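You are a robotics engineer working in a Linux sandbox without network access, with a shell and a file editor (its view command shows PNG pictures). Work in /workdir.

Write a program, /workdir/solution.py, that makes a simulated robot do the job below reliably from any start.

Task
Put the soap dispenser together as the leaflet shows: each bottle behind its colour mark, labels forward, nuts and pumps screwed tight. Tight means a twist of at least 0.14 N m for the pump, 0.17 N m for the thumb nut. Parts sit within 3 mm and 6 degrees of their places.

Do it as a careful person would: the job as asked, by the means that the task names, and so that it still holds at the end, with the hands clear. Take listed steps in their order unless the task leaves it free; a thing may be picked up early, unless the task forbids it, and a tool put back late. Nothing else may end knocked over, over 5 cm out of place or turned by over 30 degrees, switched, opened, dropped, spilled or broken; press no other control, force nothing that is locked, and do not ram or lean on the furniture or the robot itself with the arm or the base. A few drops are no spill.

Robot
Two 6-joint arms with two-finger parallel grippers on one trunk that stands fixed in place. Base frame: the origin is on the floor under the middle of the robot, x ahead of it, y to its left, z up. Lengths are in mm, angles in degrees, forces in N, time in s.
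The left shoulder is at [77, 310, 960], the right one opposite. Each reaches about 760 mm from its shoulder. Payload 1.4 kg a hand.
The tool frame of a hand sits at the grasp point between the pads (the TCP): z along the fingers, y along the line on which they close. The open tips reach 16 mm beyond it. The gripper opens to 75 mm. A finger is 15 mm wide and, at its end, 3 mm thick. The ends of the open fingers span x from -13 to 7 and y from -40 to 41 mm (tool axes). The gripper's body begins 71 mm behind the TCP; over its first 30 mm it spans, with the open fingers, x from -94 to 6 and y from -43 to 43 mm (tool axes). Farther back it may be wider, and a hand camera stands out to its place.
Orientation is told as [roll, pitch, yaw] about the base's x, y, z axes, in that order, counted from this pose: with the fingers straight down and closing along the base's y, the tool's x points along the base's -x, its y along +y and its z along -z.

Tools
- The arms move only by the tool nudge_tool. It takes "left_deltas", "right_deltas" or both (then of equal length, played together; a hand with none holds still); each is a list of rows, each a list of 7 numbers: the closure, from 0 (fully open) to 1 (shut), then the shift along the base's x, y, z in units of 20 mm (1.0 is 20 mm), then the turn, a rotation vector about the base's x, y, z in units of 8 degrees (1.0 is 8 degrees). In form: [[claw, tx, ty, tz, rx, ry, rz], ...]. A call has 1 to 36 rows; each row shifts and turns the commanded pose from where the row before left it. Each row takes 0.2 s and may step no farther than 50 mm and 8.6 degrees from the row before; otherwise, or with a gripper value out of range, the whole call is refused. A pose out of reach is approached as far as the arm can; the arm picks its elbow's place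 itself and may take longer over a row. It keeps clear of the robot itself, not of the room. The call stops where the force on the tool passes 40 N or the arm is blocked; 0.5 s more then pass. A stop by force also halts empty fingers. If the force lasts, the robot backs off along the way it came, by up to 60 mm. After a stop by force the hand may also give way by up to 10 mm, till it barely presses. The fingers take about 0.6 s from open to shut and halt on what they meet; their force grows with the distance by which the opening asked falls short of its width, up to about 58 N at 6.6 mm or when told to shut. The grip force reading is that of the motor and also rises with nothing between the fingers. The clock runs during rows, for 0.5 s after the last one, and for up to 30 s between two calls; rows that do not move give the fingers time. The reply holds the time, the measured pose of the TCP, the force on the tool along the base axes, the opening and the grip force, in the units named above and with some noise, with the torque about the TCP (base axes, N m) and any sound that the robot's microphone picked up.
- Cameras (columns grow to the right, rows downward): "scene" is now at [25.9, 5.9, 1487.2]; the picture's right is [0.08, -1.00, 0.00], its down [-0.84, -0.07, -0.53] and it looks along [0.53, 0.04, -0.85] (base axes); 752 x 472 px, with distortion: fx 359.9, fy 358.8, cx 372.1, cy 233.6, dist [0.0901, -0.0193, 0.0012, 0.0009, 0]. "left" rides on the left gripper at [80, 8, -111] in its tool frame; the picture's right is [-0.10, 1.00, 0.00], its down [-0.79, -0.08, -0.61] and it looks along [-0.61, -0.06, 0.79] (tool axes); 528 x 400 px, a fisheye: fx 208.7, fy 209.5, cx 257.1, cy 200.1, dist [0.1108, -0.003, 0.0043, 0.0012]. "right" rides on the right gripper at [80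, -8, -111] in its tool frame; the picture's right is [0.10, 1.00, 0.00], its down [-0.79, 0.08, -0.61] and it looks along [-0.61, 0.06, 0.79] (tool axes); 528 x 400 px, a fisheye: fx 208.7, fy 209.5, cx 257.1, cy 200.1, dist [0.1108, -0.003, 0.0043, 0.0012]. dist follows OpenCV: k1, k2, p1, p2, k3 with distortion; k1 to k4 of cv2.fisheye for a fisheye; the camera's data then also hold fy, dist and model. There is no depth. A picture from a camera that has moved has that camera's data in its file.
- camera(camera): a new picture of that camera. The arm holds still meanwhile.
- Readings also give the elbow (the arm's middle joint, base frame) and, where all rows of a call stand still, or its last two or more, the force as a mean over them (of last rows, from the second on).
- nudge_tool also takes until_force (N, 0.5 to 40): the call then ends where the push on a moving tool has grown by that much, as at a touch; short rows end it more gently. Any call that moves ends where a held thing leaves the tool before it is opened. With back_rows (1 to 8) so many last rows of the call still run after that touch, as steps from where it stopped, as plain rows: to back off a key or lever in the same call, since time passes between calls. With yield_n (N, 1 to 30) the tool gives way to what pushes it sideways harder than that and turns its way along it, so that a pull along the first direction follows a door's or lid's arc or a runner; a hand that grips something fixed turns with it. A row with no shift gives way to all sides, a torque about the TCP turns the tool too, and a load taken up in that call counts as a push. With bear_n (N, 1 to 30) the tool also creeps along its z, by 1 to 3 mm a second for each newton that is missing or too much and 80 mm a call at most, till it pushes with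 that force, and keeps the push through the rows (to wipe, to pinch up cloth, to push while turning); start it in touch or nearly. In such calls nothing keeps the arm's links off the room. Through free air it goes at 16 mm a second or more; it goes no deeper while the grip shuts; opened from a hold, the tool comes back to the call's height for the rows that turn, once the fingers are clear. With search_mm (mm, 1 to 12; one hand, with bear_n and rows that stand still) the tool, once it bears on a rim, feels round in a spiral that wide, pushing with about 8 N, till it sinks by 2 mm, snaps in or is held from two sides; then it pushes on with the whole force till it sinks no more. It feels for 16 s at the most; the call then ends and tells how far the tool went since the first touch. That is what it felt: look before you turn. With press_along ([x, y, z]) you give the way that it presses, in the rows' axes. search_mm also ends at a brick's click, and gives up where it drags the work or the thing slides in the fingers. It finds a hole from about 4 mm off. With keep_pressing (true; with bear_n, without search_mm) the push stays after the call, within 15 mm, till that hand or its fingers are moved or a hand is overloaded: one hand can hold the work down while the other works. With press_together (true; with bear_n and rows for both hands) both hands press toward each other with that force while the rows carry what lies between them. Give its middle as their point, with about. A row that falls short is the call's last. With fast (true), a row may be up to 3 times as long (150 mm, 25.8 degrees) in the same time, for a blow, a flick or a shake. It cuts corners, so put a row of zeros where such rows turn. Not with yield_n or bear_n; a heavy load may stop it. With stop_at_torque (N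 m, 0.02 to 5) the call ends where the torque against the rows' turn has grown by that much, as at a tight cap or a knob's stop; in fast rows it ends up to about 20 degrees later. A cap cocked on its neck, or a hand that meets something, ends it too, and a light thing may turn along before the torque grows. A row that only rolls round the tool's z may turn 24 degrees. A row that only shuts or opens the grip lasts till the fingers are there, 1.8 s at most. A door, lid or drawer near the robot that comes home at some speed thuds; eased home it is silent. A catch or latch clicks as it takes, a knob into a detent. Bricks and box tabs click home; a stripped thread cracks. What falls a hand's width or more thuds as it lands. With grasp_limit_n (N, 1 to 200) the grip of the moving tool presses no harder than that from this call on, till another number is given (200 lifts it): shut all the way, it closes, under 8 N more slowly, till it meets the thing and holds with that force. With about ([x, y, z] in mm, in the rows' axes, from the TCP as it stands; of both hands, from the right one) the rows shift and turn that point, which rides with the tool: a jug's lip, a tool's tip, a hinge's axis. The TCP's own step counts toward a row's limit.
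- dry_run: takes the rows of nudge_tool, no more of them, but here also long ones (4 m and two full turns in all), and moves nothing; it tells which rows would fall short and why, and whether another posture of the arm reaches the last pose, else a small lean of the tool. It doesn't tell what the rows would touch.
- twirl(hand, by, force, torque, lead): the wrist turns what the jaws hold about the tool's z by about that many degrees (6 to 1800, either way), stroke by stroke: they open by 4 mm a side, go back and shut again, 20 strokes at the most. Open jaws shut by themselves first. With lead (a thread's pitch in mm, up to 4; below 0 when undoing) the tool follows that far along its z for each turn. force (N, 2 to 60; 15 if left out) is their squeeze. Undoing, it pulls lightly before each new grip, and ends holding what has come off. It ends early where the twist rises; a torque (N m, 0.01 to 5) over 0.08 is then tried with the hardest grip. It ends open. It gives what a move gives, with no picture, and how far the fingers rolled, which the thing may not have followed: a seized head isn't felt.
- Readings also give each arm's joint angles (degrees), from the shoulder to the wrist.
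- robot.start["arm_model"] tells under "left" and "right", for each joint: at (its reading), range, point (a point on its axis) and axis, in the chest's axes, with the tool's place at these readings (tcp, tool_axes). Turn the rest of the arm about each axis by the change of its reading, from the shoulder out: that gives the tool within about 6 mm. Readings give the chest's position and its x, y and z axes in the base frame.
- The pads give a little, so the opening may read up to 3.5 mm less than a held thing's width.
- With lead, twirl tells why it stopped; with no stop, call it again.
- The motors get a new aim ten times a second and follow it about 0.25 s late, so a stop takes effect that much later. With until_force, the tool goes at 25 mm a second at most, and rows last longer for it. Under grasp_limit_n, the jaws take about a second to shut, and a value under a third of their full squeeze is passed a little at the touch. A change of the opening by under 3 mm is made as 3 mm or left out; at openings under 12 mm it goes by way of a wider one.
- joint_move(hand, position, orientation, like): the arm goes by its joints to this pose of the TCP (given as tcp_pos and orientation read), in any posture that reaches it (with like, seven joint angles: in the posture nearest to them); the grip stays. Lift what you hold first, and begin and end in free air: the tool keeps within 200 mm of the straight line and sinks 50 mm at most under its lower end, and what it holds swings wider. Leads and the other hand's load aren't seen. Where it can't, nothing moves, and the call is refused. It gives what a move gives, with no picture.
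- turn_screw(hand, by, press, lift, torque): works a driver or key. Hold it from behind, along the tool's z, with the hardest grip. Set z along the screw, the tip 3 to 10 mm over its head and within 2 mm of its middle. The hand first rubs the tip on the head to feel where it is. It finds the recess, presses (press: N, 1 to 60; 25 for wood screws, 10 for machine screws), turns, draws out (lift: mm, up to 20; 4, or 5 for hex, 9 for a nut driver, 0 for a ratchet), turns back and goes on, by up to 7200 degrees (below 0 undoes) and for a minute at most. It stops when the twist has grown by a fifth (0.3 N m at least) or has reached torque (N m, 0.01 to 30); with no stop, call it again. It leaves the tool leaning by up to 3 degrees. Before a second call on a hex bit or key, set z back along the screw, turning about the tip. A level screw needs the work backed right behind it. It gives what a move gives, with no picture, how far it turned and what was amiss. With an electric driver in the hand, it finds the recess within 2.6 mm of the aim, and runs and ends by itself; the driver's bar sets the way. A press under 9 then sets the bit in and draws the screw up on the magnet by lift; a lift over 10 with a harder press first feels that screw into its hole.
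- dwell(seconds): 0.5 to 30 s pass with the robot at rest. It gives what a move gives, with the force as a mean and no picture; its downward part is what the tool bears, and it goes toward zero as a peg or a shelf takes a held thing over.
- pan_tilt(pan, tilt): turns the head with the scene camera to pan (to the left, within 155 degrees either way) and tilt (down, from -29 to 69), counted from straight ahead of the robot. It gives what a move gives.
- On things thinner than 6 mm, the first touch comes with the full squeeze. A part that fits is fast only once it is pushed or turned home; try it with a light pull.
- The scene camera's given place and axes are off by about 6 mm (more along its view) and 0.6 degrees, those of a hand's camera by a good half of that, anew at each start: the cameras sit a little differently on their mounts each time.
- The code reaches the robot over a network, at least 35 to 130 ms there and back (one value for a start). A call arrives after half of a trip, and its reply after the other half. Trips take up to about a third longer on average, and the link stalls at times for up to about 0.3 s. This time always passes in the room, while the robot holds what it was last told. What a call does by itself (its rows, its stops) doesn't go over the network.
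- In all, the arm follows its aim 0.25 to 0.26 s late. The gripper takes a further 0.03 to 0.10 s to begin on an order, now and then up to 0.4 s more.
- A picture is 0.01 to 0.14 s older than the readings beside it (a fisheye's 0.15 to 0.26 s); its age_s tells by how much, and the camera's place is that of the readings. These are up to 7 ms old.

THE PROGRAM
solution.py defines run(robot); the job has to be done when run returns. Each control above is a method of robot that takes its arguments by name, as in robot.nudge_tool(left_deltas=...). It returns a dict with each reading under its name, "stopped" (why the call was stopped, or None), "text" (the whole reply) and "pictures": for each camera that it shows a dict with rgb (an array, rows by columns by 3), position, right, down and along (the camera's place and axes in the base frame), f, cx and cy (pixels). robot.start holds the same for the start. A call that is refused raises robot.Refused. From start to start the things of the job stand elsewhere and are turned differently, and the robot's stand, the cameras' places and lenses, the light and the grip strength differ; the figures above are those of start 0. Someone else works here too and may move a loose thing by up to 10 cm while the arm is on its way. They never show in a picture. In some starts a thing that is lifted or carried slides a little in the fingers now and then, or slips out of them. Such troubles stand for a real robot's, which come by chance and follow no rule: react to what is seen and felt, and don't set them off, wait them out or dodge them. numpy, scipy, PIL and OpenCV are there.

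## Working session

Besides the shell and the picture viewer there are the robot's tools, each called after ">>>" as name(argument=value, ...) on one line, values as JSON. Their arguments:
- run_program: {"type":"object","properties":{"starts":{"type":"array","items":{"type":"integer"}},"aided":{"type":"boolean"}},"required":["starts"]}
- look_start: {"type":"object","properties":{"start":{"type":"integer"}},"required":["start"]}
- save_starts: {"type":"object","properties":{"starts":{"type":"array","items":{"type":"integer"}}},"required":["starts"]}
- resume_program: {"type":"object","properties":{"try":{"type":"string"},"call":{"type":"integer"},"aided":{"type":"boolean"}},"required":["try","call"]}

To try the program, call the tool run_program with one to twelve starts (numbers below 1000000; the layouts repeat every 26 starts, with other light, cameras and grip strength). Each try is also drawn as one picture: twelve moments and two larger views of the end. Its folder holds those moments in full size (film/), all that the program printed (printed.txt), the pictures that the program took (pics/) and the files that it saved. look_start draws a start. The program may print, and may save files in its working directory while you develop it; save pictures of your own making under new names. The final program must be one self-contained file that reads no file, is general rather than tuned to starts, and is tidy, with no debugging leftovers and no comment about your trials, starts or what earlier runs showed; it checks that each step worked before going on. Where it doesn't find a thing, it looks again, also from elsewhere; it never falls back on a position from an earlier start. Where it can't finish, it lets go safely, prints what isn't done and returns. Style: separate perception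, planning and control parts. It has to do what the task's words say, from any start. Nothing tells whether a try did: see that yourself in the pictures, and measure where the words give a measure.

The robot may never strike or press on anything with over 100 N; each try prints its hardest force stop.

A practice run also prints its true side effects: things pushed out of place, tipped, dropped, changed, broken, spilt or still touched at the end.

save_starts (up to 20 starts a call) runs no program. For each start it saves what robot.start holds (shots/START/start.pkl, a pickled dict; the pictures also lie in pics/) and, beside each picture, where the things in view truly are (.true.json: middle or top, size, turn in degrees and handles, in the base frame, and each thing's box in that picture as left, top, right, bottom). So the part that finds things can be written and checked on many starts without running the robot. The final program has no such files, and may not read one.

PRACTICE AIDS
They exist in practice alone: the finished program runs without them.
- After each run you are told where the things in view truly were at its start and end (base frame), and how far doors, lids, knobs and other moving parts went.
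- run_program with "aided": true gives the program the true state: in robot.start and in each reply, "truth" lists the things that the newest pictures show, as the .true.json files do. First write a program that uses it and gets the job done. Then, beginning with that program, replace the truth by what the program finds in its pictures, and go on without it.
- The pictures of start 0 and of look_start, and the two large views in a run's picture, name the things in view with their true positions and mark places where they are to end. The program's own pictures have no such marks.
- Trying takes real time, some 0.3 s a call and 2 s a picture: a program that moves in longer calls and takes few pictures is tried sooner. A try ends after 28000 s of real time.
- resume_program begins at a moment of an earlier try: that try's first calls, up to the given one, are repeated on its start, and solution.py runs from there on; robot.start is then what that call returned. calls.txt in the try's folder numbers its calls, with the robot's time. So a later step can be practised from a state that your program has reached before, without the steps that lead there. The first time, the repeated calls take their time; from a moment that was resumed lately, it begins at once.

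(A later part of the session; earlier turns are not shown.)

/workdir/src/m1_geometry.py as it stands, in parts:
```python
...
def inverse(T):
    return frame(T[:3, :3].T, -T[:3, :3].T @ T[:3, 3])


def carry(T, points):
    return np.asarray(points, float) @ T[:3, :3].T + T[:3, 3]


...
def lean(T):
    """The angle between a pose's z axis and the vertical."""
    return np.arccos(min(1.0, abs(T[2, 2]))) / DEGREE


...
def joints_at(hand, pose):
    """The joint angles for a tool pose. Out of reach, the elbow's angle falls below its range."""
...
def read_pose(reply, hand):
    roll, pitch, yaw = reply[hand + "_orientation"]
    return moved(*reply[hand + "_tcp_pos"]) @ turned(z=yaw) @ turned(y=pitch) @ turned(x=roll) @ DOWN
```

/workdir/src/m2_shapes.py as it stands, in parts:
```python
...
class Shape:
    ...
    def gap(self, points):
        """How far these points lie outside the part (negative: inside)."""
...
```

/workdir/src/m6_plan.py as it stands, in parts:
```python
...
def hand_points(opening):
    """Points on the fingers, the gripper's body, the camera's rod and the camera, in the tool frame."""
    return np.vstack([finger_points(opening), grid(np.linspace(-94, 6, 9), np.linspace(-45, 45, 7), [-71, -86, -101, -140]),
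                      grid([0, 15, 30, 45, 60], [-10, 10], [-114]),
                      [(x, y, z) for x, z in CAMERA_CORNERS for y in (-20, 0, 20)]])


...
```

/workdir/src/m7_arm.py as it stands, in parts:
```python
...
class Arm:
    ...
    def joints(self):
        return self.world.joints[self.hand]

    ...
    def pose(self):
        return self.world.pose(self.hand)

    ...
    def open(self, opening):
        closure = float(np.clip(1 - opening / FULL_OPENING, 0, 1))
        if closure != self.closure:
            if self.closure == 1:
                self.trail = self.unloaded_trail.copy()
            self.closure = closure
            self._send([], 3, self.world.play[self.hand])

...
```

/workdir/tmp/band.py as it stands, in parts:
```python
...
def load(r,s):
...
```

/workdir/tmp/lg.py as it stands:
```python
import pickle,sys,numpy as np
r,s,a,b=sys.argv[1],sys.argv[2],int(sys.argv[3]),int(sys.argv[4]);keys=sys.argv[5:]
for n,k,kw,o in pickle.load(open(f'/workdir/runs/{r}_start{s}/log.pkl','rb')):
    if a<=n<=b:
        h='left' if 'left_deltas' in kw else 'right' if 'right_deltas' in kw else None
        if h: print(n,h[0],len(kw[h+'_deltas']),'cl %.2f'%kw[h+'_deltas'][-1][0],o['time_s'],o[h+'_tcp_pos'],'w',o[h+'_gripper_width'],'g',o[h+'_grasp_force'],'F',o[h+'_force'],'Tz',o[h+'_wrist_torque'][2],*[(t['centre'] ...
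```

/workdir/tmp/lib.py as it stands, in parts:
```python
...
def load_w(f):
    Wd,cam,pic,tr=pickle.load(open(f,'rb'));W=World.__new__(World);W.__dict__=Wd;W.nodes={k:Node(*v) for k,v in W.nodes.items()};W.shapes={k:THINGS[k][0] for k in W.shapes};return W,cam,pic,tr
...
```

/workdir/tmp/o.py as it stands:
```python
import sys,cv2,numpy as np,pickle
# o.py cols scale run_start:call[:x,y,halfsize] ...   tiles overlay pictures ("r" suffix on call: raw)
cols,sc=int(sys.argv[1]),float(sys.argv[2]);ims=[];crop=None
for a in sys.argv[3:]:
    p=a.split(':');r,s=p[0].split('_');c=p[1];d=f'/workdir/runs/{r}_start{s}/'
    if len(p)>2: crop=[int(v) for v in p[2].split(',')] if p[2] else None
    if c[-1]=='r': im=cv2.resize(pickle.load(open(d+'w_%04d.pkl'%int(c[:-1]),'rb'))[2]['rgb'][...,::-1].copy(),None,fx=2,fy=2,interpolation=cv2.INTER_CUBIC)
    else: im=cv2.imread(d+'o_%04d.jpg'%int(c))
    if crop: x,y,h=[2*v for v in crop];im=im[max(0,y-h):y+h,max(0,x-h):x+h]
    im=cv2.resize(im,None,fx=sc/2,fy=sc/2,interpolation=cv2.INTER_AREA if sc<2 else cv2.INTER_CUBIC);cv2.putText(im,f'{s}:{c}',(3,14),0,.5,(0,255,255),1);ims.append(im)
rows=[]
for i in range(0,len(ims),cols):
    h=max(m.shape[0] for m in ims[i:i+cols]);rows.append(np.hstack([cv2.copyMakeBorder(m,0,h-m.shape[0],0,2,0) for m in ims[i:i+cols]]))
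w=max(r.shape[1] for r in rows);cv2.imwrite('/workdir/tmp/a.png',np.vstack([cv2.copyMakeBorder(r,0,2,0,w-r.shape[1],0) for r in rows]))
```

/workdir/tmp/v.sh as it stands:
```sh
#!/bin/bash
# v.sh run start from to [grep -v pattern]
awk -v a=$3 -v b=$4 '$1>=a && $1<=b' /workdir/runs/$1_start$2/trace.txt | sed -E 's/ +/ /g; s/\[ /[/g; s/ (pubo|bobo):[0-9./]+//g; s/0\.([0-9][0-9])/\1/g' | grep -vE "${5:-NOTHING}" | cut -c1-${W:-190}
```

```bash
cd /workdir && grep -n "TROUBLE\|STOP" runs/042_start107/trace.txt runs/042_start112/trace.txt | cut -c1-220; cat src/m1_geometry.py
```

```text
runs/042_start107/trace.txt:117:  70   201 TROUBLE in travel there is no clear way for the left arm
runs/042_start112/trace.txt:73:  41   134 STOP nudge_tool stopped in row 19 (left hand): the held thing left the tool; the commanded pose is now the measured one
runs/042_start112/trace.txt:74:  41   134 TROUBLE in travel the left arm was stopped: stopped in row 19 (left hand): the held thing left the tool; the commanded pose is now the measured one
runs/042_start112/trace.txt:109:  72   240 TROUBLE in line_up something holds the right hand back
runs/042_start112/trace.txt:361: 258   683 STOP nudge_tool stopped in row 5 (right hand): the held thing left the tool; the commanded pose is now the measured one
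runs/042_start112/trace.txt:362: 258   683 TROUBLE in lift the right arm was stopped: stopped in row 5 (right hand): the held thing left the tool; the commanded pose is now the measured one
runs/042_start112/trace.txt:458: 340   937 TROUBLE in grip a finger met something on its way down to the first nut
runs/042_start112/trace.txt:486: 360  1004 TROUBLE in line_up something holds the right hand back
"""Put the soap dispenser together.

The file has four parts: geometry, perception, control and planning. Lengths are in mm, angles
in degrees, and a pose is a 4 x 4 matrix.

Perception matches outline models of the parts to the pictures. One Kalman filter holds the
parts' poses together with the errors of both arms and all three cameras, so every picture also
calibrates the robot. Control moves the soft arms with their joint friction allowed for. Planning
picks grasps and places within reach, goes through the leaflet's steps and checks each of them.
"""
import contextlib
import copy
import itertools
from collections import namedtuple

import cv2
import numpy as np


class Trouble(Exception):
    """A step did not work out."""


# ==================================================================================================
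# Geometry
# ==================================================================================================

AXES = np.eye(3)
DEGREE = np.pi / 180


def rotation(vector):
    return cv2.Rodrigues(np.asarray(vector, float) * DEGREE)[0]


def turn_vector(R):
    return cv2.Rodrigues(np.ascontiguousarray(R[:3, :3]))[0].ravel() / DEGREE


def frame(R=AXES, t=(0, 0, 0)):
    T = np.eye(4)
    T[:3, :3], T[:3, 3] = R, t
    return T


def moved(x=0.0, y=0.0, z=0.0):
    return frame(t=(x, y, z))


def turned(x=0.0, y=0.0, z=0.0):
    return frame(rotation((x, y, z)))


def upright(x, y, z, yaw=0.0):
    return frame(rotation((0, 0, yaw)), (x, y, z))


def inverse(T):
    return frame(T[:3, :3].T, -T[:3, :3].T @ T[:3, 3])


def carry(T, points):
    return np.asarray(points, float) @ T[:3, :3].T + T[:3, 3]


def blend(A, B, share):
    """The pose that lies this share of the way from A to B."""
    R = rotation(share * turn_vector(B[:3, :3] @ A[:3, :3].T)) @ A[:3, :3]
    return frame(R, A[:3, 3] + share * (B[:3, 3] - A[:3, 3]))


def about(point, T):
    """A turn made about a point instead of the origin."""
    return moved(*point) @ T @ inverse(moved(*point))


def heading(T):
    return np.arctan2(T[1, 0], T[0, 0]) / DEGREE


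def lean(T):
    """The angle between a pose's z axis and the vertical."""
    return np.arccos(min(1.0, abs(T[2, 2]))) / DEGREE


def wrap(angle, period=360.0):
    return (angle + period / 2) % period - period / 2


def length(v):
    return np.linalg.norm(v, axis=-1)


def grid(*axes):
    return np.stack(np.meshgrid(*axes, indexing="ij"), -1).reshape(-1, len(axes)).astype(float)


def eased(count):
    """Shares of a move, one for each row, that start and end gently."""
    t = np.arange(1, count + 1) / count
    return 0.4 * t + 0.6 * t * t * (3 - 2 * t)


# The six joints are: swing, shoulder, elbow, wrist pitch, wrist roll and spin.
SIDE = {"left": 1.0, "right": -1.0}
LOWEST = np.array([-140.0, -88, 30, -88, -88, -118])
HIGHEST = np.array([140.0, 118, 172, 88, 88, 118])
LINKS = (((0, 0, 0), 2, 0), ((20, 0, 0), 1, 0), ((0, 0, 264), 1, -90),
         ((245, 0, 60), 1, -90), ((0, 0, -74), 0, 0), ((0, 0, 0), 2, 0))
MASSES = ((1, 1.4, (0, 0, 130)), (2, 1.0, (120, 0, 50)), (3, 0.45, (0, 0, -55)), (5, 1.0, (-5, 0, -65)))
DOWN = frame(np.diag([-1.0, 1.0, -1.0]))
TOOL = moved(-44, 0, -166.3) @ DOWN


def shoulder(hand):
    return np.array([60.0, 300 * SIDE[hand], 960.0])


def bearing(hand, point):
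    """The direction in which a point lies from a shoulder."""
    x, y = np.subtract(point[:2], shoulder(hand)[:2])
    return np.arctan2(y, x) / DEGREE


def nearest_hand(point):
    return "left" if point[1] > 0 else "right"


def link_frames(hand, joints):
    frames = [moved(*shoulder(hand))]
    for (offset, axis, zero), angle in zip(LINKS, joints):
        frames.append(frames[-1] @ frame(rotation(AXES[axis] * (angle + zero)), offset))
    return frames[1:]


def tool_at(hand, joints):
    return link_frames(hand, joints)[-1] @ TOOL


def joints_at(hand, pose):
    """The joint angles for a tool pose. Out of reach, the elbow's angle falls below its range."""
    wrist = moved(*-shoulder(hand)) @ pose @ inverse(TOOL)
    swing = np.arctan2(wrist[1, 3], wrist[0, 3]) / DEGREE
    B = turned(z=-swing) @ wrist
    pitch, roll, spin = np.array([np.arctan2(B[0, 2], B[2, 2]), np.arcsin(np.clip(-B[1, 2], -1, 1)),
                                  np.arctan2(B[1, 0], B[1, 1])]) / DEGREE
    x, _, z = B[:3, 3] - (20, 0, 0) + rotation((0, pitch, 0)) @ (0, 0, 74)
    upper, fore = 264.0, np.hypot(245, 60)
    bend = np.arccos(np.clip((x * x + z * z - upper ** 2 - fore ** 2) / (2 * upper * fore), -1, 1))
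    lift = (np.arctan2(x, z) - np.arctan2(fore * np.sin(bend), upper + fore * np.cos(bend))) / DEGREE
    elbow = (bend + np.arctan2(60, 245)) / DEGREE
    return np.array([swing, lift, elbow, pitch - lift - elbow + 180, roll, spin])


def joint_axes(frames):
    """A point on each joint's axis, and its direction."""
    return (np.array([T[:3, 3] for T in frames]),
            np.array([T[:3, link[1]] for T, link in zip(frames, LINKS)]))


def weight_torques(frames):
    """The torque (N m) that the arm's own weight puts on each joint."""
    points, axes = joint_axes(frames)
    torques = np.zeros(6)
    for link, mass, middle in MASSES:
        lever = carry(frames[link], middle) - points
        torques[:link + 1] += (mass * 9.81e-3 * (lever[:, 0] * axes[:, 1] - lever[:, 1] * axes[:, 0]))[:link + 1]
    return torques


def joint_room(joints):
    """How far the joint nearest to an end of its range is from that end."""
    return min((joints - LOWEST).min(), (HIGHEST - joints).min())


def orientation(tool):
    """A tool's roll, pitch and yaw as the robot tells them."""
    R = tool @ DOWN
    return np.array([np.arctan2(R[2, 1], R[2, 2]) / DEGREE, -np.arcsin(R[2, 0]) / DEGREE, heading(R)])


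def read_pose(reply, hand):
    roll, pitch, yaw = reply[hand + "_orientation"]
    return moved(*reply[hand + "_tcp_pos"]) @ turned(z=yaw) @ turned(y=pitch) @ turned(x=roll) @ DOWN
```

```bash
cd /workdir && W=170 tmp/v.sh 042 107 55 82; echo ------; W=150 tmp/v.sh 042 112 41 76 ; echo -----; W=150 tmp/v.sh 042 112 258 385 'see s|settle|slide'
```

```text
 55 176 slide miss [-0.3 0.2 1.2] [0.1 -0.3 -0.1] F [0.2 0.3 1.7]
 56 176 see l holder:77/65/74 plate:85/58/85 fipu:68/16/59 sepu:69/86/69 thpu:59/79/56 grbo:64/46/61 finu:72/1.00/68
 56 176 green bottle on left T(55.7 22.2 69 y0 t0) err(-0.2 -0.6 -0.8 y-0 l0) grip [0.4 0.2 111.2 165.9 -69.5 -0.3] [-8. 0. -2.7 7. ]
 56 176 let_go left green bottle holder
 60 182 see l holder:77/66/73 plate:86/63/85 fipu:54/76/52 sepu:68/87/65 thpu:60/75/56 grbo:60/85/59 finu:75/1.00/71
 60 182 green bottle on holder T(55.6 21.2 69 y0 t0) err(0.0 0.5 -0.0 y0 l0) [-8. 0. -2.7 7. ]
 60 182 == done put the green bottle in T(55.6 21.2 69 y0 t0) err(0.0 0.6 0.0 y0 l0) | holder T(349.0 86.0 798 y4 t0) err(3.3 -2.0 0.0 y0 l0)
 60 182 == put the white bottle in
 60 182 plan white bottle left w 21.6 tilt 0.0 at take 0.0 at place 0.0 rating -98 cost 0 1s
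 60 182 take white bottle
 60 182 grip white bottle
 60 182 travel left
 62 188 see l pan:85/1.00/85 orbo:65/71/59 whbo:70/1.00/66
 62 188 white bottle on None T(143.1 412.0 66 y-102 t0) err(0.3 -1.6 0.0 y-1 l0) [0. -3.2 8. -8. ]
 62 188 line_up left left 1.8 white bottle
 63 191 settle miss [1. 0.1 0.9] [-0. -0.2 0. ]
 64 191 see l pan:85/1.00/85 orbo:64/41/63 whbo:72/99/70
 64 191 white bottle on None T(143.1 412.0 66 y-102 t0) err(0.2 -1.8 0.0 y-1 l0) [0. -7.3 8. -8. ]
 65 194 slide miss [0.5 -1.3 1.8] [0.1 -0.3 -0.1] F [0.5 0.4 1.4]
 65 194 shut_on left white bottle 30
 66 196 opening 20.7
 66 196 lift left white bottle
 70 201 see l pan:86/1.00/85 orbo:74/21/71 whbo:76/61/72
 70 201 white bottle on left T(135.8 408.5 94 y-103 t2) err(0.5 -1.5 -0.7 y0 l2) grip [0.5 -0.2 111.9 -178.5 -23.1 -0.2] [0. -8. 8. -8.]
 70 201 bring left white bottle
 70 201 travel left
 70 201 TROUBLE in travel there is no clear way for the left arm
 70 201 clear
 70 201 put_back left white bottle
 70 201 lift left white bottle
 73 217 put_down left white bottle
 73 217 travel left
 74 219 line_up left white bottle 3
 75 221 settle miss [-0.6 -1.9 -4.3] [-0.5 0.4 0.1]
 76 224 settle miss [0.5 -1.1 -1.2] [-0.4 0.1 0. ]
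 77 224 see l pan:85/1.00/85 orbo:56/28/52 whbo:75/61/69
 77 224 white bottle on left T(143.0 410.0 100 y-103 t0) err(0.4 -1.7 -0.8 y0 l0) grip [0.5 -0.2 112.2 -178.4 -22.9 -0.1] [0. -8. 8. -8.]
 78 228 slide miss [0.2 -2.9 1.6] [-0.2 0.2 -0.2] F [1. -0.1 2.6]
 78 228 let_go left white bottle
------
 41 134 STOP nudge_tool stopped in row 19 (left hand): the held thing left the tool; the commanded pose is now the measured one
 41 134 TROUBLE in travel the left arm was stopped: stopped in row 19 (left hand): the held thing left the tool; the commanded pose is now the measure
 41 134 clear
 41 134 lose green bottle
 46 146 see s holder:65/1.00/60 plate:86/1.00/85 pan:86/1.00/86 fipu:66/96/61 sepu:63/96/60 thpu:64/96/60 orbo:73/1.00/69 whbo:64/1.00/59 finu:79/1.00
 46 146 see s holder:65/1.00/60 plate:86/1.00/85 pan:87/1.00/86 fipu:66/96/60 sepu:63/96/60 thpu:64/96/60 orbo:73/1.00/69 whbo:64/1.00/59 finu:79/1.00
 47 146 see s holder:65/1.00/61 plate:86/1.00/85 pan:87/1.00/86 fipu:66/96/60 sepu:64/96/60 thpu:63/96/60 orbo:73/1.00/69 whbo:65/1.00/60 finu:78/1.00
 47 146 travel left
 50 158 see l holder:76/73/75 pan:57/10/01 orbo:75/55/73 whbo:56/33/40
 50 158 travel left
 53 168 see l holder:68/88/66 plate:85/49/83 pan:86/98/86 sepu:67/85/64 thpu:56/63/52
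 53 168 travel left
 55 174 see l holder:69/89/64 plate:79/91/78 pan:83/92/81 fipu:63/87/59 sepu:68/83/66 thpu:58/88/53 orbo:71/1.00/67 whbo:74/92/72 finu:56/1.00/49 senu
 55 174 find_stray green bottle 4 rating 0.7 19s
 55 174 stray green bottle True None T(-21.1 135.2 31 y-91 t86) err(0.8 -0.1 -1.0 y-24 l87)
 55 174 plan green bottle right w 47.6 tilt 60.0 at take 347 at place 60.0 rating -36.55 cost 1.68 1s
 55 174 take green bottle
 55 174 grip green bottle
 56 190 travel right
 60 210 see r holder:78/74/76 plate:83/34/82 pan:86/1.00/86 orbo:78/46/75 whbo:73/77/72 grbo:82/84/73
 60 210 green bottle on None T(-21.1 135.2 31 y-91 t86) err(1.4 0.4 0.3 y-24 l86) [0. 0. -5. 0.]
 60 210 line_up right right 1.8 green bottle
 61 213 settle miss [0.8 0.7 2.4] [0.2 -0.2 -0.3]
 62 213 see r holder:80/74/79 plate:85/27/85 pan:86/99/85 orbo:78/31/75 whbo:70/51/67 grbo:79/76/66
 62 213 green bottle on None T(-21.1 135.2 31 y-91 t86) err(1.3 0.3 0.5 y-24 l86) [0. 0. -8. 0.]
 63 217 slide miss [1.6 -0.3 0.8] [-0.2 -0.2 -0.1] F [-1.5 -6. 2. ]
 63 217 shut_on right green bottle 25
 64 219 opening 46.9
 64 219 lift right green bottle
 68 224 see r holder:78/73/77 plate:86/51/86 pan:85/98/85 orbo:78/20/75 whbo:70/25/63 grbo:86/21/84
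 68 224 green bottle on right T(-30.3 122.0 59 y-70 t85) err(1.5 -0.1 -3.4 y-45 l85) grip [26.3 -0.3 27.2 -91.5 -90.8 51.8] [0. 0. -8. 0.]
 68 224 put_down right green bottle
 68 224 travel right
 70 235 line_up right green bottle 3
 71 238 settle miss [-5.3 -9.6 -20.5] [-3.6 2.3 0.7]
 72 240 settle miss [-5.1 -8.9 -17.8] [-3.3 1.9 0.3]
 72 240 TROUBLE in line_up something holds the right hand back
 72 240 clear
 72 240 put_back right green bottle
 72 240 lift right green bottle
 75 246 put_down right green bottle
 75 246 travel right
-----
 258 683 STOP nudge_tool stopped in row 5 (right hand): the held thing left the tool; the commanded pose is now the measured one
 258 683 TROUBLE in lift the right arm was stopped: stopped in row 5 (right hand): the held thing left the tool; the commanded pose is now the measure
 258 683 clear
 258 683 lose first nut
 264 695 travel right
 267 705 see r holder:65/69/59 plate:61/74/58 pan:84/98/72 fipu:73/36/71 sepu:64/96/58 thpu:65/97/57 orbo:72/64/68 whbo:66/56/55 senu:80/1.00/77 grbo:
 267 705 travel right
 269 712 see r holder:71/16/61 fipu:73/96/70 sepu:71/95/69 thpu:70/95/68 senu:85/1.00/84
 269 712 travel right
 271 716 see r holder:77/13/55 fipu:72/84/69 senu:82/75/80
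 271 716 find_stray first nut 4 rating 68 13s
 271 716 stray first nut True None T(44.6 -282.3 21 y79 t90) err(1.2 1.3 0.2 y-0 l90)
 271 716 plan first nut right w 15.2 tilt 90.0 at take 30.0 at place 30.0 rating -183 cost 68.91 2s
 271 716 take first nut
 271 716 grip first nut
 272 735 travel right
 275 745 see r fipu:73/33/69 sepu:76/48/70 thpu:69/77/63 senu:83/1.00/79 finu:77/1.00/74
 275 745 first nut on None T(44.6 -282.3 21 y79 t90) err(1.6 1.5 0.2 y-0 l89) 
 275 745 line_up right right 1.8 first nut
 277 748 see r fipu:69/26/65 sepu:79/38/78 thpu:77/48/76 senu:84/1.00/84 finu:71/1.00/70
 277 748 first nut on None T(44.6 -282.3 21 y79 t90) err(1.7 1.6 0.2 y0 l89) 
 278 751 shut_on right first nut 30
 279 753 opening 14.7
 279 753 lift right first nut
 283 757 see r fipu:76/43/76 sepu:74/35/72 thpu:76/65/76 senu:83/1.00/81 finu:77/56/72
 283 757 first nut on right T(39.8 -285.3 54 y81 t90) err(1.6 1.6 0.5 y-0 l90) grip [0.2 -7.6 12. -87.9 23.9 23.1] 
 283 757 put_down right first nut
 283 757 travel right
 285 767 line_up right first nut 3
 287 770 see r holder:68/43/66 sepu:77/97/72 thpu:76/37/74 orbo:65/15/62 finu:71/55/67
 287 770 first nut on right T(-14.9 -153.6 60 y-113 t90) err(0.8 0.0 1.0 y-0 l90) grip [0.5 -7.6 11.1 -87.9 24.1 23.1] 
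 288 774 let_go right first nut
 291 779 lose first nut
 294 788 travel right
 297 799 see r holder:66/64/60 plate:61/72/56 fipu:65/83/59 thpu:56/97/49 orbo:77/59/73 whbo:72/56/65 senu:81/1.00/76 grbo:70/55/64
 297 799 travel right
 299 803 see r holder:63/69/55 plate:60/70/55 pan:84/67/52 fipu:71/97/69 sepu:61/46/58 thpu:62/96/54 orbo:75/64/71 whbo:67/55/59 senu:83/1.00/83 grbo:
 299 803 travel right
 301 810 see r holder:69/41/68 plate:78/27/76 fipu:73/43/71 sepu:66/96/63 whbo:62/11/40 grbo:72/47/67
 301 810 find_stray first nut 4 rating 69 17s
 301 810 stray first nut True None T(-15.7 -152.4 21 y-113 t90) err(-2.1 2.2 0.2 y0 l90)
 301 810 plan first nut right w 24.0 tilt 80.0 at take 10.0 at place 10.0 rating -1.5 cost 69.4 2s
 301 810 take first nut
 301 810 grip first nut
 302 832 travel right
 304 837 see r holder:66/49/63 plate:81/30/79 orbo:63/19/52 whbo:65/17/41 senu:79/1.00/73 grbo:73/42/70 finu:60/1.00/55
 304 837 first nut on None T(-15.7 -152.4 21 y-113 t90) err(-3.1 2.4 0.7 y-0 l90) 
 304 837 line_up right right 1.8 first nut
 306 840 see r holder:69/46/66 plate:78/14/76 orbo:71/16/66 whbo:65/15/27 senu:80/1.00/75 grbo:60/16/58 finu:60/1.00/55
 306 840 first nut on None T(-15.7 -152.4 21 y-113 t90) err(-3.2 2.4 0.9 y-0 l90) 
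 307 842 shut_on right first nut 40
 308 844 opening 22.4
 308 844 lift right first nut
 312 849 see r holder:67/52/63 plate:79/26/78 orbo:70/20/69 whbo:66/17/52 senu:79/1.00/74 grbo:67/31/65 finu:55/50/19
 312 849 first nut on right T(-18.1 -153.9 56 y-114 t89) err(-1.9 2.5 1.5 y-0 l89) grip [8.8 -0.2 11.4 -78.1 -78.3 63.2] 
 312 849 put_down right first nut
 312 849 travel right
 313 856 line_up right first nut 3
 315 858 see r fipu:67/11/66 sepu:80/35/77 thpu:75/90/71 senu:61/33/47 finu:62/50/42
 315 858 first nut on right T(-48.6 -210.5 59 y161 t88) err(2.1 4.5 2.1 y-0 l85) grip [8.9 -0.4 10.7 -81.8 -82.2 60.5] 
 316 863 let_go right first nut
 319 868 lose first nut
 322 876 travel right
 325 885 see r holder:62/68/58 plate:53/72/46 pan:86/54/86 fipu:68/97/65 thpu:60/69/56 orbo:75/63/72 whbo:72/55/69 senu:83/1.00/80 grbo:60/55/53
 325 885 travel right
 327 891 see r holder:59/15/37 fipu:68/96/66 sepu:74/97/73 thpu:71/97/69 senu:79/1.00/74
 327 891 travel right
 330 902 see r holder:68/54/64 sepu:70/92/68 thpu:72/95/69 orbo:75/18/16 whbo:69/11/69 senu:78/1.00/75
 330 902 find_stray first nut 4 rating 0.6 14s
 330 902 stray first nut True None T(-48.7 -206.3 21 y161 t90) err(1.0 1.0 0.2 y-0 l90)
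 330 902 plan first nut right w 24.0 tilt 50.0 at take 40.0 at place 50.0 rating -26.01 cost 82 4s
 330 902 take first nut
 330 902 grip first nut
 331 923 travel right
 333 926 see r fipu:82/30/80 sepu:74/19/69 thpu:79/39/76 senu:81/1.00/80 finu:70/92/66
 333 926 first nut on None T(-48.7 -206.3 21 y161 t90) err(0.7 0.3 -0.5 y-0 l87) 
 333 926 line_up right right 1.8 first nut
 336 932 see r fipu:81/27/78 sepu:72/15/64 thpu:81/31/79 senu:82/1.00/80 finu:72/89/69
 336 932 first nut on None T(-48.7 -206.3 21 y161 t90) err(0.6 -0.0 -0.8 y0 l86) 
 338 935 JOINTMOVE
 340 937 JOINTMOVE
 340 937 TROUBLE in grip a finger met something on its way down to the first nut
 340 937 clear
 342 940 JOINTMOVE
 344 947 first nut on None T(-48.7 -206.3 21 y161 t90) err(0.6 -0.0 -0.5 y0 l86) 
 344 947 lose first nut
 345 947 travel right
 348 956 see r holder:63/68/59 plate:51/68/43 pan:86/20/83 fipu:66/97/63 orbo:75/63/72 whbo:69/55/65 senu:84/1.00/81 grbo:62/55/57
 348 956 travel right
 350 962 see r holder:64/50/57 plate:63/13/43 fipu:73/96/71 sepu:68/95/67 thpu:71/96/70 senu:84/1.00/83 grbo:58/11/58
 350 962 travel right
 352 971 see r holder:63/63/56 plate:59/73/51 pan:78/43/15 fipu:67/71/65 sepu:72/36/69 thpu:62/97/60 orbo:73/59/69 whbo:75/56/71 senu:81/1.00/76 grbo:
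 352 971 find_stray first nut 4 rating 62 10s
 352 971 stray first nut True None T(-48.7 -206.3 21 y161 t90) err(0.4 0.6 0.2 y0 l90)
 352 971 plan first nut right w 24.0 tilt 52.0 at take 39.1 at place 52.0 rating -37.61 cost 3.39 4s
 352 971 take first nut
 352 971 grip first nut
 353 989 travel right
 355 997 JOINTMOVE
 356 997 see r fipu:73/74/69 sepu:73/54/71 thpu:74/80/71 senu:83/1.00/81 finu:67/89/63
 356 997 first nut on None T(-48.7 -206.3 21 y161 t90) err(0.4 -0.4 -0.7 y-0 l86) 
 356 997 line_up right right 1.8 first nut
 358 1001 JOINTMOVE
 360 1004 JOINTMOVE
 360 1004 TROUBLE in line_up something holds the right hand back
 360 1004 clear
 363 1013 first nut on None T(-48.7 -206.3 21 y161 t90) err(0.4 -0.5 -0.6 y-0 l86) 
 363 1013 lose first nut
 364 1013 travel right
 367 1022 see r holder:60/69/56 plate:49/70/39 pan:78/29/17 fipu:68/97/65 orbo:71/63/67 whbo:65/55/60 senu:84/1.00/82 grbo:61/55/53
 367 1022 travel right
 369 1029 see r holder:62/50/55 plate:52/12/20 fipu:73/96/71 sepu:69/95/67 thpu:70/96/69 senu:83/1.00/82 grbo:52/11/52
 369 1029 travel right
 371 1037 see r holder:65/63/60 plate:61/73/59 pan:83/46/36 fipu:67/71/66 sepu:73/37/69 thpu:62/97/60 orbo:76/59/73 whbo:73/56/67 senu:80/1.00/75 grbo
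 371 1037 find_stray first nut 4 rating 63 12s
 371 1037 stray first nut True None T(-48.7 -206.3 21 y161 t90) err(0.4 0.8 0.2 y-0 l90)
 371 1037 plan first nut left w 24.0 tilt 40.0 at take 573 at place 40.0 rating -28.28 cost 2.19 4s
 371 1037 take first nut
 371 1037 grip first nut
 372 1056 travel left
 376 1075 see l fipu:71/77/66 thpu:69/76/67 senu:69/83/67 finu:75/1.00/72
 376 1075 first nut on None T(-48.7 -206.3 21 y161 t90) err(1.0 1.5 0.2 y-0 l90) 
 376 1075 line_up left left 1.8 first nut
 380 1083 see l fipu:71/76/68 thpu:66/76/64 senu:61/76/58 finu:66/1.00/63
 380 1083 first nut on None T(-48.7 -206.3 21 y161 t90) err(0.9 1.4 0.2 y0 l90) 
 381 1086 shut_on left first nut 40
 382 1087 opening 22.8
 382 1087 lift left first nut
```

```bash
cd /workdir && python3 tmp/o.py 3 1.0 042_112:68 042_112:333 042_112:336 042_112:356 042_112:344 ; ls runs/042_start112/ | grep '^o_00[67]'; python3 tmp/lg.py 042 112 68 73; python3 tmp/lg.py 042 112 333 341;  python3 tmp/lg.py 042 112 353 361; W=150 tmp/v.sh 042 112 333 361 'see'
```

```text
o_0060.jpg
o_0062.jpg
o_0068.jpg
o_0078.jpg
69 r 36 cl 1.00 233.4 [373.2, 228.2, 878.5] w 46.5 g 25.0 F [-2.7, -6.7, -2.5] Tz 0.06
70 r 6 cl 1.00 235.2 [373.2, 228.3, 816.5] w 46.5 g 24.3 F [0.9, 0.1, -0.7] Tz 0.02
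71 r 10 cl 1.00 237.8 [372.7, 227.7, 815.4] w 46.5 g 25.2 F [1.6, 2.7, -1.8] Tz 0.01
72 r 10 cl 1.00 240.3 [372.9, 228.4, 818.1] w 46.5 g 24.9 F [1.9, 2.5, -3.0] Tz 0.01
73 r 4 cl 1.00 241.7 [369.6, 221.2, 810.6] w 46.5 g 24.5 F [-0.8, -3.4, -1.3] Tz -0.02
334 r 10 cl 0.49 929.1 [385.5, -149.7, 795.7] w 37.8 g 0.1 F [0.8, 0.1, 0.9] Tz -0.06
335 r 10 cl 0.49 931.7 [385.3, -149.7, 792.4] w 37.8 g 0.1 F [0.8, -0.8, 1.4] Tz -0.07
337 r 8 cl 0.49 934.2 [387.7, -150.6, 776.6] w 37.8 g 0.0 F [-4.0, -4.2, 4.7] Tz 0.05
339 r 4 cl 0.49 936.4 [388.2, -150.1, 776.1] w 37.8 g 0.1 F [-3.4, -3.4, 4.7] Tz 0.16
341 r 6 cl 0.49 938.9 [388.0, -153.9, 795.8] w 37.8 g 0.0 F [3.2, 3.2, -1.1] Tz -0.03
353 r 3 cl 0.52 989.3 [284.0, -168.4, 940.5] w 35.7 g 0.1 F [1.8, 0.4, 2.1] Tz 0.01
354 r 31 cl 0.52 996.2 [376.5, -137.8, 807.8] w 35.7 g 0.1 F [0.1, -0.1, 1.6] Tz -0.01
357 r 10 cl 0.52 999.9 [388.2, -140.6, 813.9] w 35.7 g 0.0 F [-1.4, -2.8, 5.9] Tz -0.09
359 r 10 cl 0.52 1003.3 [389.0, -140.0, 812.8] w 35.7 g 0.1 F [-0.1, -1.3, 6.9] Tz -0.07
361 r 8 cl 0.52 1006.2 [388.2, -145.5, 843.0] w 35.7 g 0.1 F [-0.6, 0.3, -1.3] Tz 0.06
 333 926 first nut on None T(-48.7 -206.3 21 y161 t90) err(0.7 0.3 -0.5 y-0 l87) 
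 333 926 line_up right right 1.8 first nut
 334 929 settle miss [0.1 -0.8 4.5] [-0.2 0.1 -0.1]
 335 932 settle miss [-0.1 -0.9 1.3] [0.2 0.2 -0. ]
 336 932 first nut on None T(-48.7 -206.3 21 y161 t90) err(0.6 -0.0 -0.8 y0 l86) 
 338 935 JOINTMOVE
 338 935 slide miss [2.2 -2.2 7.9] [0. -0. -0.3] F [-4.1 -4.6 3.7]
 340 937 JOINTMOVE
 340 937 TROUBLE in grip a finger met something on its way down to the first nut
 340 937 clear
 342 940 JOINTMOVE
 344 947 first nut on None T(-48.7 -206.3 21 y161 t90) err(0.6 -0.0 -0.5 y0 l86) 
 344 947 lose first nut
 345 947 travel right
 348 956 travel right
 350 962 travel right
 352 971 find_stray first nut 4 rating 62 10s
 352 971 stray first nut True None T(-48.7 -206.3 21 y161 t90) err(0.4 0.6 0.2 y0 l90)
 352 971 plan first nut right w 24.0 tilt 52.0 at take 39.1 at place 52.0 rating -37.61 cost 3.39 4s
 352 971 take first nut
 352 971 grip first nut
 353 989 travel right
 355 997 JOINTMOVE
 356 997 first nut on None T(-48.7 -206.3 21 y161 t90) err(0.4 -0.4 -0.7 y-0 l86) 
 356 997 line_up right right 1.8 first nut
 358 1001 JOINTMOVE
 358 1001 settle miss [5.4 -2. 25.8] [0.6 -0.5 -1.4]
 360 1004 JOINTMOVE
 360 1004 settle miss [6.1 -1.4 24.8] [0.9 -0.9 -1.1]
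 360 1004 TROUBLE in line_up something holds the right hand back
 360 1004 clear
```

View /workdir/tmp/a.png

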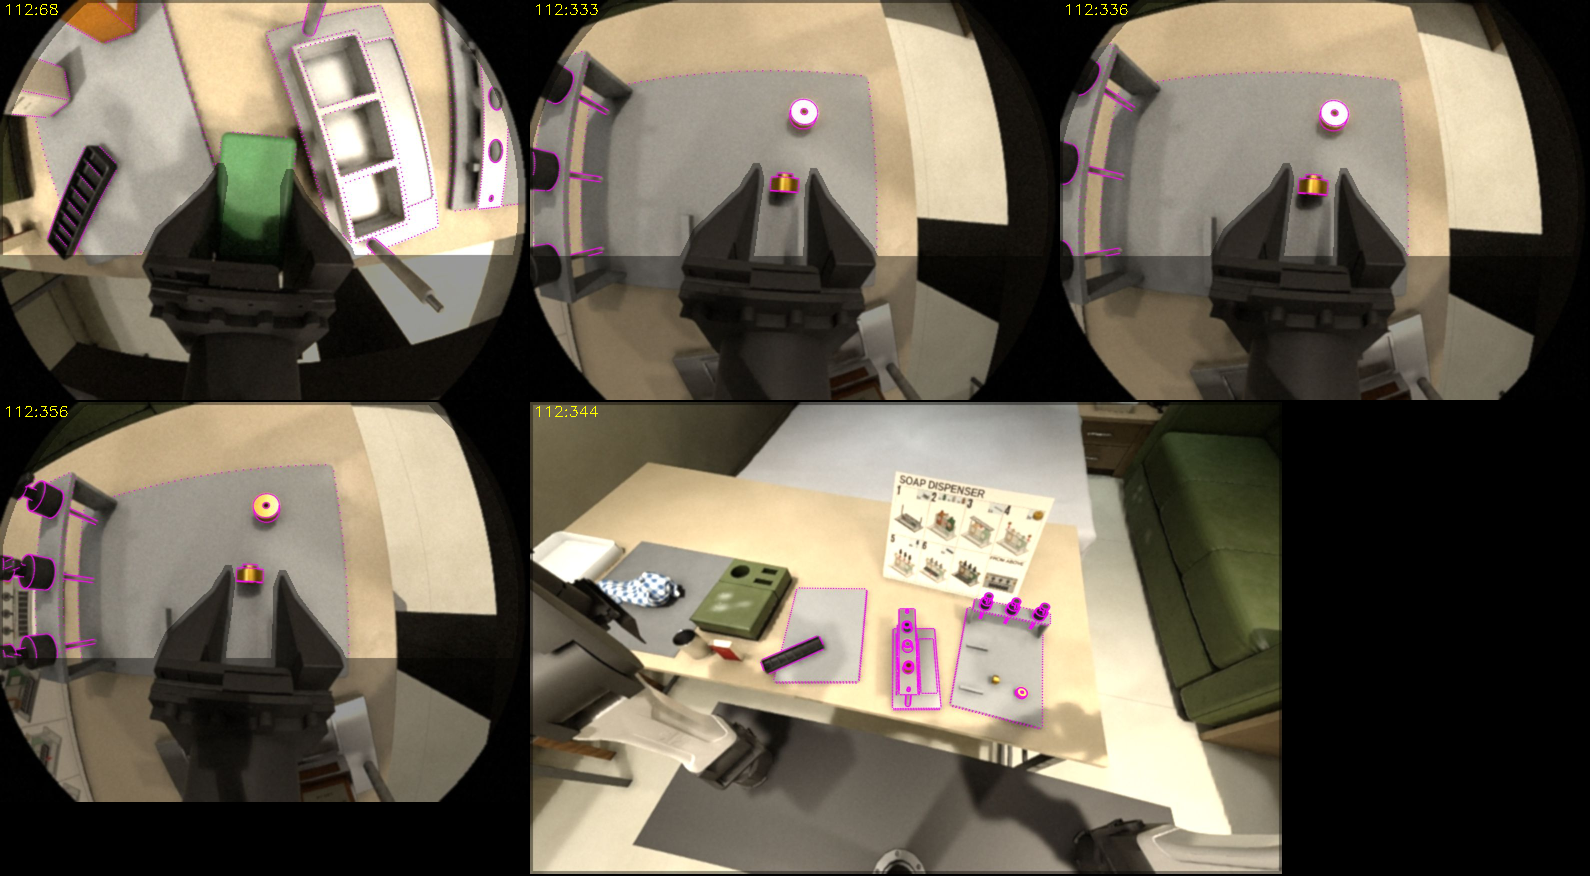

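```bash
cd /workdir && cat > tmp/q1.py <<'E'
exec(open('/workdir/tmp/lib.py').read())
log={n:(k,kw,o) for n,k,kw,o in pickle.load(open('runs/042_start112/log.pkl','rb'))}
for wf,calls in (('0336',(335,337,339)),('0356',(354,357,359))):
    W,cam,pic,tr=load_w(f'runs/042_start112/w_{wf}.pkl')
    for n in calls:
        o=log[n][2];W.joints['right']=joints_at('right',read_pose(o,'right'));T=W.pose('right')
        P=hand_points(37);P=P[P[:,2]<-20]
        print(n,'joints',W.joints['right'].round(0),'lean',round(lean(T)),'x',T[:3,0],'z',T[:3,2])
        for name in W.shapes:
            g=W.shapes[name].gap(carry(inverse(W.pose(name)),carry(T,P)))
            if g.min()<30: print('   ',name,round(g.min(),1),P[g.argmin()])
        # nearest points of the holder's things in the tool frame
        for name in ('plate','green bottle','white bottle','holder'):
            Q=carry(inverse(T)@W.pose(name),W.shapes[name].points);Q=Q[(abs(Q[:,1])<70)&(Q[:,0]>-130)]
            if len(Q): print('      ',name,Q[np.argsort(-Q[:,0])[:3]].round(0).tolist())
for n in (69,70,71,72,73): print(n,log[n][2]['right_joint angles'],joints_at('right',read_pose(log[n][2],'right')).round(1),log[n][2]['text'][-300:] if 'text' in log[n][2] else '')
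E
OMP_NUM_THREADS=1 python3 tmp/q1.py; sed -n 68,74p runs/042_start112/calls.txt | cut -c1-300
```

```text
335 joints [ 41.  69.  61.  85. -27.  37.] lean 43 x [-0.08 -0.73  0.68] z [-0.08 -0.67 -0.74]
    holder 29.1 [-94.  45. -71.]
    pump board 17.4 [-94.   -30.28 -52.  ]
    orange bottle 27.1 [ -94.   45. -140.]
       plate [[-102.0, 63.0, -170.0], [-106.0, 49.0, -173.0], [-109.0, 34.0, -177.0]]
       green bottle [[-120.0, -23.0, -213.0], [-121.0, -16.0, -214.0], [-122.0, -19.0, -215.0]]
       white bottle [[-106.0, 30.0, -200.0], [-108.0, 37.0, -202.0], [-108.0, 24.0, -202.0]]
       holder [[-119.0, 63.0, -55.0], [-121.0, 63.0, -62.0]]
337 joints [ 41.  72.  58.  85. -28.  36.] lean 44 x [-0.08 -0.71  0.7 ] z [-0.07 -0.69 -0.72]
    holder 17.4 [-94.  45. -71.]
    pump board 5.2 [-94.   -30.28 -52.  ]
    orange bottle 27.6 [ -94.   45. -140.]
    first nut 24.7 [ -3.5  18.5 -21. ]
       plate [[-87.0, 64.0, -186.0], [-90.0, 50.0, -189.0], [-94.0, 35.0, -192.0]]
       green bottle [[-103.0, -23.0, -228.0], [-104.0, -15.0, -229.0], [-105.0, -19.0, -230.0]]
       white bottle [[-90.0, 31.0, -216.0], [-91.0, 38.0, -217.0], [-92.0, 24.0, -218.0]]
       holder [[-107.0, 65.0, -71.0], [-108.0, 65.0, -78.0], [-119.0, 16.0, -82.0]]
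339 joints [ 41.  73.  58.  85. -28.  36.] lean 44 x [-0.09 -0.71  0.7 ] z [-0.07 -0.69 -0.72]
    holder 16.7 [-94.  45. -86.]
    pump board 5.5 [-81.25  31.76 -52.  ]
    orange bottle 27.2 [ -94.   45. -140.]
    white bottle 29.7 [ -94.   45. -140.]
    first nut 24.6 [ -3.5  18.5 -21. ]
       plate [[-86.0, 64.0, -186.0], [-89.0, 50.0, -189.0], [-93.0, 36.0, -192.0]]
       green bottle [[-103.0, -22.0, -228.0], [-103.0, -15.0, -229.0], [-105.0, -18.0, -230.0]]
       white bottle [[-89.0, 32.0, -216.0], [-91.0, 39.0, -217.0], [-91.0, 25.0, -218.0]]
       holder [[-106.0, 66.0, -71.0], [-107.0, 66.0, -78.0], [-118.0, 17.0, -82.0]]
354 joints [ 43.  62.  69.  79. -28.  29.] lean 40 x [-0.23 -0.75  0.62] z [ 0.02 -0.64 -0.77]
    plate 18.0 [ -94.   45. -140.]
    orange bottle 15.6 [ -94.   45. -140.]
    white bottle 23.0 [ -94.   45. -140.]
       plate [[-100.0, 68.0, -148.0], [-106.0, 54.0, -150.0], [-110.0, 66.0, -156.0]]
       white bottle [[-117.0, 20.0, -177.0], [-117.0, 27.0, -179.0], [-119.0, 20.0, -179.0]]
       holder [[-115.0, 66.0, -35.0], [-117.0, 66.0, -42.0]]
357 joints [ 42.  65.  63.  83. -31.  29.] lean 43 x [-0.24 -0.72  0.65] z [ 0.03 -0.68 -0.74]
    plate 21.2 [ -94.   45. -140.]
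    orange bottle 18.4 [ -94.   45. -140.]
    white bottle 20.1 [ -94.   45. -140.]
       plate [[-101.0, 64.0, -154.0], [-107.0, 50.0, -156.0], [-113.0, 37.0, -158.0]]
       white bottle [[-111.0, 30.0, -181.0], [-112.0, 37.0, -183.0], [-113.0, 29.0, -183.0]]
359 joints [ 42.  64.  64.  82. -31.  29.] lean 42 x [-0.24 -0.72  0.65] z [ 0.03 -0.67 -0.74]
    plate 20.8 [ -94.   45. -140.]
    orange bottle 17.9 [ -94.   45. -140.]
    white bottle 19.7 [ -94.   45. -140.]
       plate [[-101.0, 64.0, -154.0], [-107.0, 50.0, -156.0], [-113.0, 36.0, -158.0]]
       white bottle [[-111.0, 29.0, -181.0], [-111.0, 36.0, -183.0], [-113.0, 29.0, -183.0]]
69 [63.5, 47.2, 0.0, 76.4, 3.4, 108.6, 11.3] [ 63.5  47.2  76.4   3.4 -18.6 -11.3] 
70 [63.7, 53.8, 0.0, 79.2, -5.4, 109.5, 12.1] [ 63.7  53.8  79.2  -5.4 -19.6 -12.1] 
71 [63.9, 53.7, 0.0, 79.9, -6.5, 110.1, 11.7] [ 63.9  53.7  80.   -6.6 -20.1 -11.8] 
72 [64.1, 53.5, 0.0, 80.0, -6.8, 110.7, 11.9] [ 64.1  53.5  80.   -6.8 -20.7 -11.9] 
73 [64.0, 53.6, 0.0, 80.0, -4.2, 110.6, 11.9] [ 64.   53.6  80.   -4.2 -20.5 -12. ] 
68 224.2 s camera
69 233.4 s nudge_tool
70 235.2 s nudge_tool
71 237.8 s nudge_tool
72 240.3 s nudge_tool
73 241.7 s nudge_tool
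74 243.3 s nudge_tool
```

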